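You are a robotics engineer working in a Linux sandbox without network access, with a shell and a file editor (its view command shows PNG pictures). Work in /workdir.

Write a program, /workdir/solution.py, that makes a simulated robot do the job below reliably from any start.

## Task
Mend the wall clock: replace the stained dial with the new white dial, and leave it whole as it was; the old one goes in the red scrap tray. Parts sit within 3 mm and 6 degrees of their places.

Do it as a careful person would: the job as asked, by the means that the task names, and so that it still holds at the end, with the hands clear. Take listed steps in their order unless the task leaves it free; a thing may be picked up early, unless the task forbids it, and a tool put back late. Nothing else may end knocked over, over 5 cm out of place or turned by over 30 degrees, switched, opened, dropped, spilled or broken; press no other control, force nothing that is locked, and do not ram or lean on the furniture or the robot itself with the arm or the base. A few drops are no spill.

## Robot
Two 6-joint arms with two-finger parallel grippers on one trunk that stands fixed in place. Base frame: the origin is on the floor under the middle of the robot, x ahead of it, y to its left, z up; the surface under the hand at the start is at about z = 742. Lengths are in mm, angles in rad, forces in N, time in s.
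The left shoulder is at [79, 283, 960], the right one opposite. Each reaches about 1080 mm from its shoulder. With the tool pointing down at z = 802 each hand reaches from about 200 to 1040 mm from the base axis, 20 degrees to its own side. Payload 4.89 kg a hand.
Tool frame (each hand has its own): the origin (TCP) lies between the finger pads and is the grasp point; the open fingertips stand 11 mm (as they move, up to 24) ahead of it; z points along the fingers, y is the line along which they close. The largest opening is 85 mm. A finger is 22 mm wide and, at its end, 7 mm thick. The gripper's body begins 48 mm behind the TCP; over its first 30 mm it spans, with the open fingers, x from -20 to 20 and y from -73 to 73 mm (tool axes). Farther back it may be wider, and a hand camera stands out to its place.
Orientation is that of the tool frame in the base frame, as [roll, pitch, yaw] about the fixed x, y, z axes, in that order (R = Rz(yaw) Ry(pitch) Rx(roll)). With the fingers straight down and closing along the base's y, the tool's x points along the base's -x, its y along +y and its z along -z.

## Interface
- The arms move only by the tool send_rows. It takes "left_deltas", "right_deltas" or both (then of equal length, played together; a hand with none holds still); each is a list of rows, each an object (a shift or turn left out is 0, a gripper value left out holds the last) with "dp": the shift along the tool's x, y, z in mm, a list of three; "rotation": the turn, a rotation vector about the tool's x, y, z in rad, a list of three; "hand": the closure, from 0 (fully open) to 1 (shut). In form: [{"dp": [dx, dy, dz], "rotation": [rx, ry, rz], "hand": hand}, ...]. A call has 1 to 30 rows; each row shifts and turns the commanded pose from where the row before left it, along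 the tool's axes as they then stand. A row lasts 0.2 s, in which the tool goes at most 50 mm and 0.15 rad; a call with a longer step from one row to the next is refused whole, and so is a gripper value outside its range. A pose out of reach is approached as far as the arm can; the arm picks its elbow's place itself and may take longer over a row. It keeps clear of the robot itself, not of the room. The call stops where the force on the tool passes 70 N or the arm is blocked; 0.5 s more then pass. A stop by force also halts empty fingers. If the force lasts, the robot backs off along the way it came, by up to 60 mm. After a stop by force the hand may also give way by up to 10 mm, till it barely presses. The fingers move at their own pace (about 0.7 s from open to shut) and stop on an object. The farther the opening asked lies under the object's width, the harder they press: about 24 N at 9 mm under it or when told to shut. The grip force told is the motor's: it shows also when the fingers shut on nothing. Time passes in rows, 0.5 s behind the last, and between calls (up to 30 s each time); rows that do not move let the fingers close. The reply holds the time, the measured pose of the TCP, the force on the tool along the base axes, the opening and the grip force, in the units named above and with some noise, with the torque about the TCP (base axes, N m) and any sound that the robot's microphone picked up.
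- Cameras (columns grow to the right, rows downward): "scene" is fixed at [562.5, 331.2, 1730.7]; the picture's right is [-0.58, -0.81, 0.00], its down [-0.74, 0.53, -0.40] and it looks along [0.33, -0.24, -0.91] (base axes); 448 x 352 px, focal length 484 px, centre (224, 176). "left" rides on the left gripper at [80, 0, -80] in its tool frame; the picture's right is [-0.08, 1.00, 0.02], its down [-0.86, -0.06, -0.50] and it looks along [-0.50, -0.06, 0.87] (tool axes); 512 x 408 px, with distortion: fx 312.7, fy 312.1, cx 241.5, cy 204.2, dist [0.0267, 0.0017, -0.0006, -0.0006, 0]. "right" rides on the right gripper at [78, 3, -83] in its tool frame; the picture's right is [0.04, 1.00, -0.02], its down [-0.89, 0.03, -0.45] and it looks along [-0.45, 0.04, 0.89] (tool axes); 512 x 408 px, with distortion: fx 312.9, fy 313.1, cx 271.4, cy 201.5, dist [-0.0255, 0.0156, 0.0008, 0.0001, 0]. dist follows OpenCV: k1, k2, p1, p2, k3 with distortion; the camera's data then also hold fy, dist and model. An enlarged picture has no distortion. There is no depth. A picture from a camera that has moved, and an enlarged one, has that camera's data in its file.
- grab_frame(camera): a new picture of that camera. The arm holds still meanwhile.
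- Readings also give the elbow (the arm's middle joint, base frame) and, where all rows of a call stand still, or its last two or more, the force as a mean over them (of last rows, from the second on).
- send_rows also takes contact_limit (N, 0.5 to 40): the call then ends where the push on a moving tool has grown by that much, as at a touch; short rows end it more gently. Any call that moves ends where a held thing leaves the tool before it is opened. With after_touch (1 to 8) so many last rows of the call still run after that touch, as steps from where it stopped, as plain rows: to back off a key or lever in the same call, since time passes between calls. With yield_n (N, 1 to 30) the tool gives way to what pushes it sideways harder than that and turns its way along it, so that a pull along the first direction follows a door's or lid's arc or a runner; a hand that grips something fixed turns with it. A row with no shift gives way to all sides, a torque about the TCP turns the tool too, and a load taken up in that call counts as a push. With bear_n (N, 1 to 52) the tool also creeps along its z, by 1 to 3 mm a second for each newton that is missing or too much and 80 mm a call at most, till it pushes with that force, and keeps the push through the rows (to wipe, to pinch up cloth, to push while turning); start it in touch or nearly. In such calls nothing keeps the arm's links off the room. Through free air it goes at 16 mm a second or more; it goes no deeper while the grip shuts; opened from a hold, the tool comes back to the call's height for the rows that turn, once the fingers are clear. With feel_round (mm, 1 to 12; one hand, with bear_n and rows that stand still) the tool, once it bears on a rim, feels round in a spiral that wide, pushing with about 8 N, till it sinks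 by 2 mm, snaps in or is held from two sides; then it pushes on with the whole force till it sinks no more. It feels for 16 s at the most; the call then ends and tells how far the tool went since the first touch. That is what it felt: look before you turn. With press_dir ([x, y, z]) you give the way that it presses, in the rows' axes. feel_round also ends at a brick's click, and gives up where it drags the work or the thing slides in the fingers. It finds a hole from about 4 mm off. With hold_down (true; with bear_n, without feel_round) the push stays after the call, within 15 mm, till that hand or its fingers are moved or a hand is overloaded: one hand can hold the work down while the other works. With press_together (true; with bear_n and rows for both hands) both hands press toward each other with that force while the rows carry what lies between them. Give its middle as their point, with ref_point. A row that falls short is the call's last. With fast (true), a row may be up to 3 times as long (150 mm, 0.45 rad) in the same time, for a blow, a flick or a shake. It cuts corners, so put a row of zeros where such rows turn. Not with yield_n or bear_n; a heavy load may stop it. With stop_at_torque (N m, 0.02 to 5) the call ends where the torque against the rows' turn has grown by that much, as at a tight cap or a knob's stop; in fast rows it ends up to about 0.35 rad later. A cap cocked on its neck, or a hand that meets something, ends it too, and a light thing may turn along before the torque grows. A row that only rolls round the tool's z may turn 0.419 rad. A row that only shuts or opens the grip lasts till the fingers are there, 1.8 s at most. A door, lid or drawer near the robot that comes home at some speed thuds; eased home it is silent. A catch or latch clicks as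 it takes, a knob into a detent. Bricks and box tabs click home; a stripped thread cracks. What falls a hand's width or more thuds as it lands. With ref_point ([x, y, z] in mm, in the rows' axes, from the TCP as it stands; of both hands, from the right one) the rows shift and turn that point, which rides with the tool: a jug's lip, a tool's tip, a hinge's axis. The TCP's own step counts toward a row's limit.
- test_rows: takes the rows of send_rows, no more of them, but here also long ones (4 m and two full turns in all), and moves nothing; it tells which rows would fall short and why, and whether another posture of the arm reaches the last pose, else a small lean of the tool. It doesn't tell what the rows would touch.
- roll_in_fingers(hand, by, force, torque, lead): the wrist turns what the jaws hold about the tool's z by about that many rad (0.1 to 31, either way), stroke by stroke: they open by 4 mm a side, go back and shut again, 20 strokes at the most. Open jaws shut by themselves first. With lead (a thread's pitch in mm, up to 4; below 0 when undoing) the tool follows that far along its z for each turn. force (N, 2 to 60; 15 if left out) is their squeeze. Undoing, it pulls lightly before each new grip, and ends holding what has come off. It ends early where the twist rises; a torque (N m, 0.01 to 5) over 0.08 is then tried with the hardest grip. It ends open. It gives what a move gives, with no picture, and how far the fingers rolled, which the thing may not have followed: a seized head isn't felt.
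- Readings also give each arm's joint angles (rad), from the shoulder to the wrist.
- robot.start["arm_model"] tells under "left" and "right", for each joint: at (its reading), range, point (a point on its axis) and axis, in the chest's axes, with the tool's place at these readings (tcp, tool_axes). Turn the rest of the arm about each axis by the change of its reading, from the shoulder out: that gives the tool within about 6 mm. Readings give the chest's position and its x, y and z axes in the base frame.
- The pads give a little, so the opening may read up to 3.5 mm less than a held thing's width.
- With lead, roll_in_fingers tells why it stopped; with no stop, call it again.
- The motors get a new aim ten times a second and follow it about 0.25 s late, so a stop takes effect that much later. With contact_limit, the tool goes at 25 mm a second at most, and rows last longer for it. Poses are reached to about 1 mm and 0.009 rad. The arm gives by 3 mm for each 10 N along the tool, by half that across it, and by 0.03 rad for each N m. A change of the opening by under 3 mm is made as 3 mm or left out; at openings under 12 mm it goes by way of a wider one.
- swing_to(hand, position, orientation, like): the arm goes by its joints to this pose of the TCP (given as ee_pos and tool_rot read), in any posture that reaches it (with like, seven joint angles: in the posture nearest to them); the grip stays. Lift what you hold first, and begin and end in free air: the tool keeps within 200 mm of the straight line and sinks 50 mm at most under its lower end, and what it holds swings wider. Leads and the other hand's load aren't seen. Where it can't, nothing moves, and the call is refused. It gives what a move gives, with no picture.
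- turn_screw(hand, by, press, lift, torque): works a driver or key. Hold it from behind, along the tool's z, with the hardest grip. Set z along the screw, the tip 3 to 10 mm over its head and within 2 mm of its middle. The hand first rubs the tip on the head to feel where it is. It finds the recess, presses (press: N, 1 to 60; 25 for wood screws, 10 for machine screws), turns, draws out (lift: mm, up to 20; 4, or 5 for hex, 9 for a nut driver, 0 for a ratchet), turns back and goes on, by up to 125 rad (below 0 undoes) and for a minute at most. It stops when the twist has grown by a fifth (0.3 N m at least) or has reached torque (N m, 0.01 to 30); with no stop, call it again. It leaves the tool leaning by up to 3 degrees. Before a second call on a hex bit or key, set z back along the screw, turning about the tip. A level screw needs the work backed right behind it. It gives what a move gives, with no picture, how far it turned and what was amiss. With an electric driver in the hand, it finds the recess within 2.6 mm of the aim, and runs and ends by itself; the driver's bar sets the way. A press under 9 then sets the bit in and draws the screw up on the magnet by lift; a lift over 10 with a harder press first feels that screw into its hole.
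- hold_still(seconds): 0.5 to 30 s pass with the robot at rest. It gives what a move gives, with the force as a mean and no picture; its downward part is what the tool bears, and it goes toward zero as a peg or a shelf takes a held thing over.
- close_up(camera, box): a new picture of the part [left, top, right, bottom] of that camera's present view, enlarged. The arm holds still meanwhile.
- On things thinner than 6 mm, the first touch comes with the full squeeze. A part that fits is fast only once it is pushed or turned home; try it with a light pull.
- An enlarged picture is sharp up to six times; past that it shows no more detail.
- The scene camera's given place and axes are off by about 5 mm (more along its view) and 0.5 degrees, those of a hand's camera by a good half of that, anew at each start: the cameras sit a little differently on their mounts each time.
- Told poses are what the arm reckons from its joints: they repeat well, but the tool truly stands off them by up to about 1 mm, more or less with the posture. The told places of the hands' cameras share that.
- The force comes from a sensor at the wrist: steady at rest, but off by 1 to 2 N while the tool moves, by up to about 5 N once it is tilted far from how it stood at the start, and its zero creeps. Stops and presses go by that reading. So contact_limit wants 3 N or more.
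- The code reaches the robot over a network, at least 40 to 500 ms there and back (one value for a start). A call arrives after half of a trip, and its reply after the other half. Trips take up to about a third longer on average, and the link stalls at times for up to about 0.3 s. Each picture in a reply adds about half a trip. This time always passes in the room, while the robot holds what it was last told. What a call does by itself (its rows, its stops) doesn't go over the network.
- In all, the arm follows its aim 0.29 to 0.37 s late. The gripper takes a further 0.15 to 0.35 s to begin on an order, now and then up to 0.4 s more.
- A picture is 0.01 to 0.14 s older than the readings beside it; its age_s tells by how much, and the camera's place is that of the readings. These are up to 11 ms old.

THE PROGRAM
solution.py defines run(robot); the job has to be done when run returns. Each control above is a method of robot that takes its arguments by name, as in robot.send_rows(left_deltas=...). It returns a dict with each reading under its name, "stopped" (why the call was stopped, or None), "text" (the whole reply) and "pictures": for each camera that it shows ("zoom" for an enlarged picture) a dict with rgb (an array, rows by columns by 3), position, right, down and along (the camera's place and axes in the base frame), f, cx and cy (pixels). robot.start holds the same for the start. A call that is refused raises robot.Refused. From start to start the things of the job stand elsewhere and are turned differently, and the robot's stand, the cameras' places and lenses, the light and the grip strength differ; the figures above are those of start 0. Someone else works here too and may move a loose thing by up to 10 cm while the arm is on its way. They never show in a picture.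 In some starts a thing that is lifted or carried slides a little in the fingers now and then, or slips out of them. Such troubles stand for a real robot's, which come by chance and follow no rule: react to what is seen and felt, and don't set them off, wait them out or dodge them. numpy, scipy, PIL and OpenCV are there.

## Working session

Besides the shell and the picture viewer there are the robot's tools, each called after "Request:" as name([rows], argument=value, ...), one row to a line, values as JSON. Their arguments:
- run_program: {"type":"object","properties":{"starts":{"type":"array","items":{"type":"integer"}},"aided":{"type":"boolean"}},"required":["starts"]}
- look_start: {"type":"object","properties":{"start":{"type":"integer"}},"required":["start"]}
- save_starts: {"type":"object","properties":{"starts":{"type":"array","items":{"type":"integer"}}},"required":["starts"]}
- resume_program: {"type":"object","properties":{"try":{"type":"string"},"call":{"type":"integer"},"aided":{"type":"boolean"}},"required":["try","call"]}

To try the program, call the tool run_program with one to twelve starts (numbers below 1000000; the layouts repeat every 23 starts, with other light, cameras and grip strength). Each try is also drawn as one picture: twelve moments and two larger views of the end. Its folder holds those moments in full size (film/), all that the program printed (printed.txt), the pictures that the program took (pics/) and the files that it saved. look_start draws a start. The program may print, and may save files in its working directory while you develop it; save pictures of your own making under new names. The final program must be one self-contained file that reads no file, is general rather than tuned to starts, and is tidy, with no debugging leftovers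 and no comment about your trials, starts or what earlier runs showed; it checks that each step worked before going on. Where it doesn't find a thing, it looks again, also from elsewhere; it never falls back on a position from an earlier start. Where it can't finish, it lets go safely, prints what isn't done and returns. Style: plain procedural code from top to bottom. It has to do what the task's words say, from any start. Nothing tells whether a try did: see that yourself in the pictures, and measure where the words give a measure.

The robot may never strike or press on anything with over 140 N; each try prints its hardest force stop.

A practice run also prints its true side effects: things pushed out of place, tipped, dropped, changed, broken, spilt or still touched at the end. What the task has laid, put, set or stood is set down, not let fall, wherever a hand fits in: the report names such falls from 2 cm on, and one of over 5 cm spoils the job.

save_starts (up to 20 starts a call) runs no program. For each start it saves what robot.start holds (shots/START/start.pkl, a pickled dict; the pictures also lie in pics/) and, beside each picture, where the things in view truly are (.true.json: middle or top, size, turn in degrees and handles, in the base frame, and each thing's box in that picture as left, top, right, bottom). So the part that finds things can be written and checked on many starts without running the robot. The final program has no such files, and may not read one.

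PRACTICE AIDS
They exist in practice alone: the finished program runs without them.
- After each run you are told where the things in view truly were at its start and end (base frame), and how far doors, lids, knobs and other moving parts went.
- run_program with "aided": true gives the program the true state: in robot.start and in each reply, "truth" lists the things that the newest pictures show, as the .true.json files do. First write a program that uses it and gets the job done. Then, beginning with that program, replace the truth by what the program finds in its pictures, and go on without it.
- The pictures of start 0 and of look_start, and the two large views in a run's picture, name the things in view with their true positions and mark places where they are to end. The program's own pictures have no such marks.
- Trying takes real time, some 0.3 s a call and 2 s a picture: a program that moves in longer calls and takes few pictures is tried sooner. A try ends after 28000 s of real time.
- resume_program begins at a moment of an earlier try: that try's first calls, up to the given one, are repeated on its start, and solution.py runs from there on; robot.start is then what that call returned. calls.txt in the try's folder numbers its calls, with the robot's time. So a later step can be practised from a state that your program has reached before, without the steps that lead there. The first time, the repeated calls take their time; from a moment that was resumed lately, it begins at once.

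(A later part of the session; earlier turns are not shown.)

View /workdir/tmp/a.png

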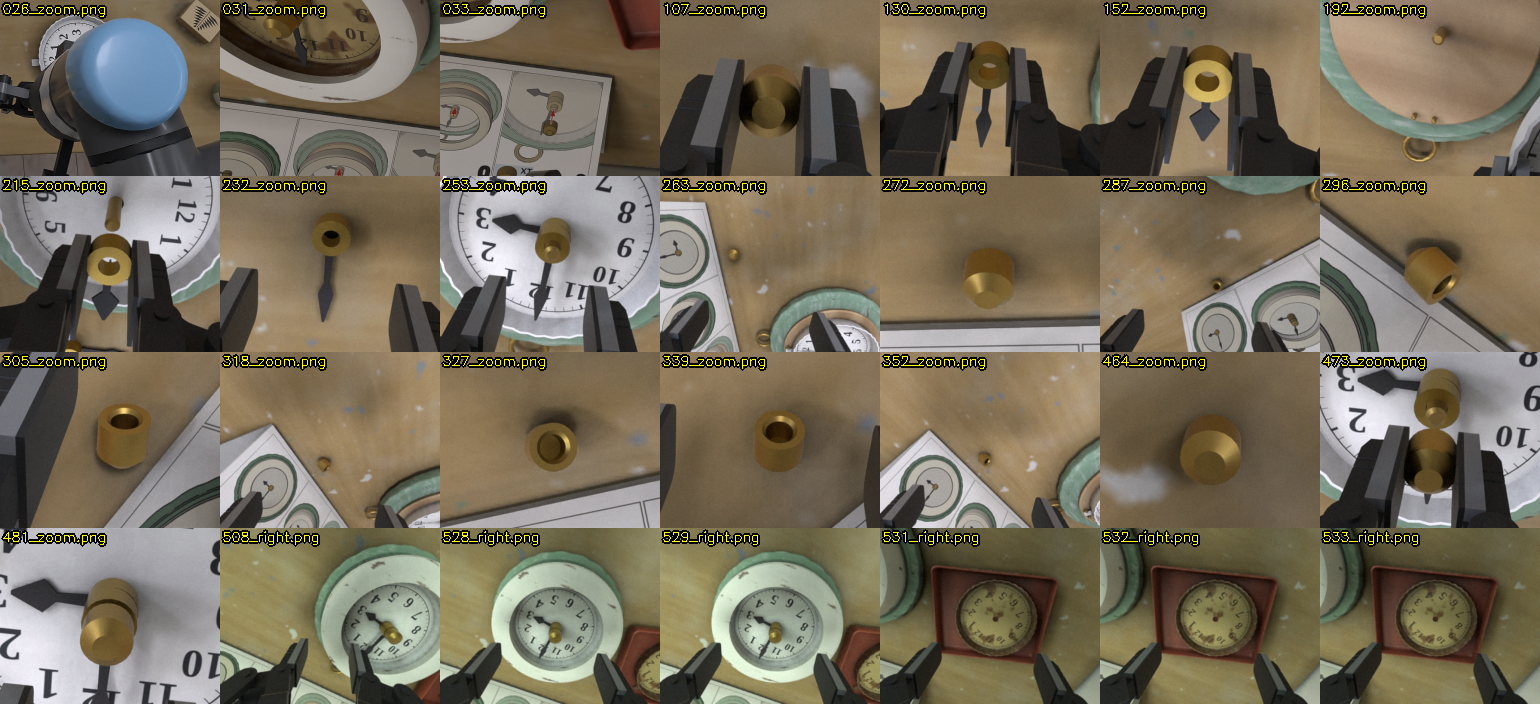

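Request:
run_program(starts=[231,232,233,234,235,236,237,238,239,240,241])

```text
start 231: the program ran to its end; ended at 540 s after 276 calls; force stops 0; side effects: none; picture: runs/086_start231/film.png
truly, at the start (base frame, mm): clock case middle [904.0, 160.0, 774.0], turned -110.0 degrees; white dial middle [896.0, 497.0, 749.0], turned 150.0 degrees; hour hand middle [885.0, 151.0, 782.0], turned 160.0 degrees; minute hand middle [912.0, 157.0, 793.0], turned -110.0 degrees; brass hand cap middle [890.0, 165.0, 806.0], turned -110.0 degrees; cream bezel middle [890.0, 165.0, 785.0], turned -110.0 degrees; stained dial middle [894.0, 163.0, 782.0], turned -110.0 degrees; scrap top [875.0, -155.0, 745.0], turned -85.0 degrees; green paint sample middle [764.0, -296.0, 760.0], turned -60.0 degrees; blue paint sample middle [759.0, -453.0, 760.0], turned -102.0 degrees; red scrap tray middle [875.0, -155.0, 753.0], turned -85.0 degrees; fern stamp middle [904.0, -325.0, 753.0], turned 19.0 degrees
truly, at the end (base frame, mm): clock case middle [905.0, 160.0, 774.0], turned -109.0 degrees; white dial middle [896.0, 163.0, 782.0], turned -109.0 degrees; hour hand middle [886.0, 152.0, 782.0], turned 161.0 degrees; minute hand middle [912.0, 157.0, 793.0], turned -110.0 degrees; brass hand cap middle [891.0, 165.0, 806.0], turned -108.0 degrees; cream bezel middle [891.0, 165.0, 785.0], turned -108.0 degrees; stained dial middle [878.0, -154.0, 753.0], turned -64.0 degrees; scrap top [875.0, -155.0, 745.0], turned -85.0 degrees
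truly, parts that move: brown carton left bottom flap turns from 90 (shut) to 0 (open) degrees: 0 at the start, 0 to 0 on the way, 0 at the end; brown carton front bottom flap turns from 90 (shut) to 0 (open) degrees: 0 at the start, 0 to 0 on the way, 0 at the end
The clock is mended and the stained dial lies in the tray.

start 232: the program ran to its end; ended at 571 s after 273 calls; force stops 0; side effects: none; picture: runs/086_start232/film.png
truly, at the start (base frame, mm): clock case middle [835.0, -49.0, 777.0], turned -99.0 degrees; white dial middle [767.0, -277.0, 755.0], turned 170.0 degrees; hour hand middle [819.0, -60.0, 786.0], turned 171.0 degrees; minute hand middle [843.0, -50.0, 795.0], turned -99.0 degrees; brass hand cap middle [821.0, -47.0, 808.0], turned -99.0 degrees; cream bezel middle [821.0, -47.0, 788.0], turned -99.0 degrees; stained dial middle [825.0, -48.0, 786.0], turned -99.0 degrees; scrap top [943.0, 232.0, 751.0], turned -94.0 degrees; green paint sample middle [617.0, -455.0, 769.0], turned -136.0 degrees; fern stamp middle [723.0, -507.0, 759.0], turned -64.0 degrees
truly, at the end (base frame, mm): clock case middle [834.0, -50.0, 777.0], turned -99.0 degrees; white dial middle [824.0, -48.0, 786.0], turned -99.0 degrees; hour hand middle [818.0, -60.0, 786.0], turned 171.0 degrees; minute hand middle [841.0, -51.0, 795.0], turned -99.0 degrees; brass hand cap middle [820.0, -47.0, 808.0], turned -99.0 degrees; cream bezel middle [820.0, -47.0, 788.0], turned -99.0 degrees; stained dial middle [945.0, 241.0, 759.0], turned -84.0 degrees; scrap top [943.0, 232.0, 751.0], turned -94.0 degrees; green paint sample middle [617.0, -455.0, 769.0], turned -136.0 degrees
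truly, parts that move: brown carton left bottom flap turns from 90 (shut) to 0 (open) degrees: 0 at the start, 0 to 0 on the way, 0 at the end
The clock is mended and the stained dial lies in the tray.

start 233: the program ran to its end; ended at 653 s after 286 calls; force stops 0; side effects: none; picture: runs/086_start233/film.png
truly, at the start (base frame, mm): clock case middle [862.0, 135.0, 761.0], turned -116.0 degrees; white dial middle [844.0, -112.0, 738.0], turned -142.0 degrees; hour hand middle [843.0, 129.0, 769.0], turned 154.0 degrees; minute hand middle [869.0, 131.0, 779.0], turned -116.0 degrees; brass hand cap middle [849.0, 141.0, 791.0], turned -116.0 degrees; cream bezel middle [849.0, 141.0, 771.0], turned -116.0 degrees; stained dial middle [853.0, 139.0, 769.0], turned -116.0 degrees; scrap top [912.0, 438.0, 735.0], turned -96.0 degrees; green paint sample middle [744.0, -296.0, 752.0], turned -30.0 degrees; blue paint sample middle [671.0, -426.0, 752.0], turned -37.0 degrees; fern stamp middle [834.0, -329.0, 742.0], turned -38.0 degrees
truly, at the end (base frame, mm): clock case middle [861.0, 136.0, 761.0], turned -116.0 degrees; white dial middle [853.0, 141.0, 769.0], turned -116.0 degrees; hour hand middle [843.0, 130.0, 769.0], turned 155.0 degrees; minute hand middle [869.0, 132.0, 779.0], turned -117.0 degrees; brass hand cap middle [849.0, 142.0, 791.0], turned -115.0 degrees; cream bezel middle [849.0, 142.0, 771.0], turned -117.0 degrees; stained dial middle [915.0, 451.0, 742.0], turned -65.0 degrees; scrap top [912.0, 438.0, 735.0], turned -96.0 degrees
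The clock is mended and the stained dial lies in the tray.

start 234: the program ran to its end; ended at 664 s after 354 calls; force stops 0; side effects: none; picture: runs/086_start234/film.png
truly, at the start (base frame, mm): clock case middle [856.0, 131.0, 772.0], turned -82.0 degrees; white dial middle [905.0, -155.0, 747.0], turned 100.0 degrees; hour hand middle [843.0, 115.0, 781.0], turned -172.0 degrees; minute hand middle [864.0, 132.0, 792.0], turned -82.0 degrees; brass hand cap middle [841.0, 129.0, 806.0], turned -82.0 degrees; cream bezel middle [841.0, 129.0, 783.0], turned -82.0 degrees; stained dial middle [845.0, 129.0, 781.0], turned -82.0 degrees; scrap top [909.0, 462.0, 743.0], turned -98.0 degrees; green paint sample middle [749.0, -346.0, 760.0], turned -74.0 degrees
truly, at the end (base frame, mm): clock case middle [856.0, 131.0, 772.0], turned -82.0 degrees; white dial middle [846.0, 129.0, 781.0], turned -83.0 degrees; hour hand middle [842.0, 115.0, 781.0], turned -173.0 degrees; minute hand middle [864.0, 132.0, 792.0], turned -83.0 degrees; brass hand cap middle [840.0, 129.0, 806.0], turned -83.0 degrees; cream bezel middle [840.0, 129.0, 783.0], turned -83.0 degrees; stained dial middle [914.0, 473.0, 751.0], turned -58.0 degrees; scrap top [909.0, 462.0, 743.0], turned -98.0 degrees
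truly, parts that move: brown carton left top flap turns from 90 (shut) to 0 (open) degrees: 0 at the start, 0 to 0 on the way, 0 at the end; brown carton left wall turns from 90 (shut) to 0 (open) degrees: 2 at the start, 2 to 2 on the way, 2 at the end; brown carton front top flap turns from 90 (shut) to 0 (open) degrees: 0 at the start, 0 to 0 on the way, 0 at the end
Setback: stopped in row 3 (right hand): the held thing left the tool; the commanded pose is now the measured one
Setback: stopped in row 7 (left hand): the held thing left the tool; the commanded pose is now the measured one
Setback: stopped in row 3 (left hand): the held thing left the tool; the commanded pose is now the measured one
The clock is mended and the stained dial lies in the tray.

start 235: the program ran to its end; ended at 596 s after 271 calls; force stops 0; side effects: none; picture: runs/086_start235/film.png
truly, at the start (base frame, mm): clock case middle [782.0, 162.0, 766.0], turned -100.0 degrees; white dial middle [986.0, -15.0, 744.0], turned 113.0 degrees; hour hand middle [766.0, 152.0, 774.0], turned 170.0 degrees; minute hand middle [789.0, 161.0, 784.0], turned -100.0 degrees; brass hand cap middle [769.0, 165.0, 796.0], turned -100.0 degrees; cream bezel middle [769.0, 165.0, 776.0], turned -100.0 degrees; stained dial middle [773.0, 164.0, 774.0], turned -100.0 degrees; scrap top [787.0, 432.0, 740.0], turned -116.0 degrees; red scrap tray middle [787.0, 432.0, 748.0], turned -116.0 degrees; green paint sample middle [717.0, -319.0, 757.0], turned -76.0 degrees; blue paint sample middle [728.0, -414.0, 757.0], turned -42.0 degrees
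truly, at the end (base frame, mm): clock case middle [782.0, 162.0, 766.0], turned -100.0 degrees; white dial middle [772.0, 163.0, 774.0], turned -99.0 degrees; hour hand middle [766.0, 152.0, 774.0], turned 171.0 degrees; minute hand middle [789.0, 161.0, 784.0], turned -99.0 degrees; brass hand cap middle [768.0, 165.0, 796.0], turned -102.0 degrees; cream bezel middle [768.0, 165.0, 776.0], turned -100.0 degrees; stained dial middle [791.0, 438.0, 748.0], turned -76.0 degrees; scrap top [787.0, 432.0, 740.0], turned -116.0 degrees
The clock is mended and the stained dial lies in the tray.

start 236: the program ran to its end; ended at 534 s after 283 calls; force stops 0; side effects: none; picture: runs/086_start236/film.png
truly, at the start (base frame, mm): clock case middle [817.0, 122.0, 763.0], turned -94.0 degrees; white dial middle [831.0, -143.0, 739.0], turned 54.0 degrees; hour hand middle [802.0, 109.0, 771.0], turned 176.0 degrees; minute hand middle [825.0, 121.0, 781.0], turned -94.0 degrees; brass hand cap middle [803.0, 123.0, 794.0], turned -94.0 degrees; cream bezel middle [803.0, 123.0, 773.0], turned -94.0 degrees; stained dial middle [807.0, 122.0, 771.0], turned -94.0 degrees; scrap top [861.0, 385.0, 736.0], turned -76.0 degrees; red scrap tray middle [861.0, 385.0, 745.0], turned -76.0 degrees; green paint sample middle [725.0, -342.0, 752.0], turned -35.0 degrees
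truly, at the end (base frame, mm): clock case middle [816.0, 121.0, 763.0], turned -93.0 degrees; white dial middle [805.0, 121.0, 771.0], turned -93.0 degrees; hour hand middle [801.0, 109.0, 771.0], turned 178.0 degrees; minute hand middle [823.0, 121.0, 781.0], turned -92.0 degrees; brass hand cap middle [801.0, 122.0, 794.0], turned -91.0 degrees; cream bezel middle [801.0, 122.0, 773.0], turned -92.0 degrees; stained dial middle [858.0, 395.0, 744.0], turned -66.0 degrees; scrap top [861.0, 385.0, 736.0], turned -76.0 degrees
The clock is mended and the stained dial lies in the tray.

start 237: the program ran to its end; ended at 649 s after 285 calls; force stops 0; side effects: none; picture: runs/086_start237/film.png
truly, at the start (base frame, mm): clock case middle [863.0, 170.0, 774.0], turned -82.0 degrees; white dial middle [960.0, -94.0, 749.0], turned -52.0 degrees; hour hand middle [849.0, 153.0, 783.0], turned -172.0 degrees; minute hand middle [871.0, 171.0, 794.0], turned -82.0 degrees; brass hand cap middle [847.0, 168.0, 808.0], turned -82.0 degrees; cream bezel middle [847.0, 168.0, 785.0], turned -82.0 degrees; stained dial middle [852.0, 169.0, 783.0], turned -82.0 degrees; scrap top [889.0, 409.0, 744.0], turned -95.0 degrees
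truly, at the end (base frame, mm): clock case middle [862.0, 169.0, 774.0], turned -82.0 degrees; white dial middle [852.0, 168.0, 783.0], turned -82.0 degrees; hour hand middle [849.0, 153.0, 783.0], turned -172.0 degrees; minute hand middle [871.0, 171.0, 794.0], turned -82.0 degrees; brass hand cap middle [847.0, 167.0, 808.0], turned -83.0 degrees; cream bezel middle [847.0, 167.0, 785.0], turned -83.0 degrees; stained dial middle [896.0, 413.0, 752.0], turned -56.0 degrees; scrap top [889.0, 409.0, 744.0], turned -95.0 degrees
The clock is mended and the stained dial lies in the tray.

start 238: the program ran to its end; ended at 607 s after 297 calls; force stops 0; side effects: none; picture: runs/086_start238/film.png
truly, at the start (base frame, mm): clock case middle [818.0, 168.0, 768.0], turned -96.0 degrees; white dial middle [881.0, -100.0, 743.0], turned 30.0 degrees; hour hand middle [801.0, 156.0, 777.0], turned 174.0 degrees; minute hand middle [826.0, 168.0, 788.0], turned -96.0 degrees; brass hand cap middle [803.0, 170.0, 802.0], turned -96.0 degrees; cream bezel middle [803.0, 170.0, 779.0], turned -96.0 degrees; stained dial middle [807.0, 170.0, 777.0], turned -96.0 degrees; scrap top [842.0, 459.0, 739.0], turned -80.0 degrees
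truly, at the end (base frame, mm): clock case middle [819.0, 169.0, 768.0], turned -95.0 degrees; white dial middle [809.0, 170.0, 777.0], turned -95.0 degrees; hour hand middle [801.0, 157.0, 777.0], turned 174.0 degrees; minute hand middle [827.0, 169.0, 788.0], turned -95.0 degrees; brass hand cap middle [803.0, 171.0, 802.0], turned -100.0 degrees; cream bezel middle [803.0, 171.0, 779.0], turned -97.0 degrees; stained dial middle [838.0, 471.0, 747.0], turned -80.0 degrees; scrap top [842.0, 459.0, 739.0], turned -80.0 degrees
The clock is mended and the stained dial lies in the tray.

start 239: the program ran to its end; ended at 578 s after 269 calls; force stops 0; side effects: none; picture: runs/086_start239/film.png
truly, at the start (base frame, mm): clock case middle [752.0, 225.0, 779.0], turned -86.0 degrees; white dial middle [862.0, 33.0, 755.0], turned -141.0 degrees; hour hand middle [738.0, 211.0, 787.0], turned -176.0 degrees; minute hand middle [760.0, 226.0, 797.0], turned -86.0 degrees; brass hand cap middle [737.0, 224.0, 810.0], turned -86.0 degrees; cream bezel middle [737.0, 224.0, 789.0], turned -86.0 degrees; stained dial middle [742.0, 224.0, 787.0], turned -86.0 degrees; scrap top [807.0, 468.0, 751.0], turned -87.0 degrees; green paint sample middle [735.0, -187.0, 766.0], turned -47.0 degrees; fern stamp middle [845.0, -180.0, 760.0], turned -6.0 degrees; red scrap tray middle [807.0, 468.0, 760.0], turned -87.0 degrees; blue paint sample middle [769.0, -363.0, 766.0], turned -133.0 degrees; dark wax puck middle [877.0, -350.0, 761.0], turned -89.0 degrees
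truly, at the end (base frame, mm): clock case middle [751.0, 225.0, 779.0], turned -86.0 degrees; white dial middle [741.0, 224.0, 787.0], turned -85.0 degrees; hour hand middle [738.0, 210.0, 787.0], turned -175.0 degrees; minute hand middle [759.0, 226.0, 797.0], turned -85.0 degrees; brass hand cap middle [737.0, 223.0, 810.0], turned -84.0 degrees; cream bezel middle [737.0, 223.0, 789.0], turned -85.0 degrees; stained dial middle [810.0, 481.0, 759.0], turned -47.0 degrees; scrap top [807.0, 468.0, 751.0], turned -87.0 degrees
The clock is mended and the stained dial lies in the tray.

start 240: the program ran to its end; ended at 535 s after 289 calls; force stops 0; side effects: none; picture: runs/086_start240/film.png
truly, at the start (base frame, mm): clock case middle [736.0, 257.0, 768.0], turned -76.0 degrees; white dial middle [974.0, 75.0, 746.0], turned 38.0 degrees; hour hand middle [725.0, 241.0, 777.0], turned -166.0 degrees; minute hand middle [743.0, 259.0, 786.0], turned -76.0 degrees; brass hand cap middle [722.0, 254.0, 798.0], turned -76.0 degrees; cream bezel middle [722.0, 254.0, 779.0], turned -76.0 degrees; stained dial middle [726.0, 255.0, 777.0], turned -76.0 degrees; scrap top [737.0, 553.0, 743.0], turned -89.0 degrees; red scrap tray middle [737.0, 553.0, 751.0], turned -89.0 degrees; green paint sample middle [719.0, -209.0, 759.0], turned -127.0 degrees; fern stamp middle [845.0, -175.0, 751.0], turned -14.0 degrees
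truly, at the end (base frame, mm): clock case middle [736.0, 257.0, 768.0], turned -76.0 degrees; white dial middle [727.0, 255.0, 777.0], turned -76.0 degrees; hour hand middle [725.0, 241.0, 777.0], turned -165.0 degrees; minute hand middle [743.0, 259.0, 786.0], turned -76.0 degrees; brass hand cap middle [722.0, 254.0, 798.0], turned -76.0 degrees; cream bezel middle [722.0, 254.0, 779.0], turned -77.0 degrees; stained dial middle [737.0, 565.0, 750.0], turned -50.0 degrees; scrap top [737.0, 553.0, 743.0], turned -89.0 degrees
The clock is mended and the stained dial lies in the tray.

start 241: the program ran to its end; ended at 520 s after 287 calls; force stops 0; side effects: none; picture: runs/086_start241/film.png
truly, at the start (base frame, mm): clock case middle [820.0, 248.0, 779.0], turned -75.0 degrees; white dial middle [752.0, -31.0, 755.0], turned 128.0 degrees; hour hand middle [809.0, 232.0, 787.0], turned -165.0 degrees; minute hand middle [828.0, 250.0, 797.0], turned -75.0 degrees; brass hand cap middle [806.0, 245.0, 810.0], turned -75.0 degrees; cream bezel middle [806.0, 245.0, 789.0], turned -75.0 degrees; stained dial middle [810.0, 246.0, 787.0], turned -75.0 degrees; scrap top [775.0, 489.0, 751.0], turned -99.0 degrees; green paint sample middle [678.0, -217.0, 769.0], turned -69.0 degrees; red scrap tray middle [775.0, 489.0, 760.0], turned -99.0 degrees; blue paint sample middle [638.0, -334.0, 769.0], turned -66.0 degrees; fern stamp middle [746.0, -309.0, 759.0], turned 36.0 degrees
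truly, at the end (base frame, mm): clock case middle [819.0, 246.0, 779.0], turned -74.0 degrees; white dial middle [809.0, 243.0, 787.0], turned -74.0 degrees; hour hand middle [808.0, 229.0, 787.0], turned -164.0 degrees; minute hand middle [826.0, 249.0, 797.0], turned -73.0 degrees; brass hand cap middle [805.0, 242.0, 810.0], turned -74.0 degrees; cream bezel middle [805.0, 242.0, 789.0], turned -76.0 degrees; stained dial middle [780.0, 499.0, 759.0], turned -49.0 degrees; scrap top [775.0, 489.0, 751.0], turned -99.0 degrees; green paint sample middle [678.0, -217.0, 769.0], turned -69.0 degrees; blue paint sample middle [638.0, -334.0, 769.0], turned -66.0 degrees
Setback: the dial came up with the hour hand
The clock is mended and the stained dial lies in the tray.
```

```bash
cd /workdir && cmp solution.py tmp/solution_v085.py && echo same && python3 -m py_compile solution.py && wc -l solution.py && grep -n -E "open\(|truth|pickle|np\.load|imread|imwrite|\.save\(" solution.py | head
```

```text
same
2036 solution.py
```

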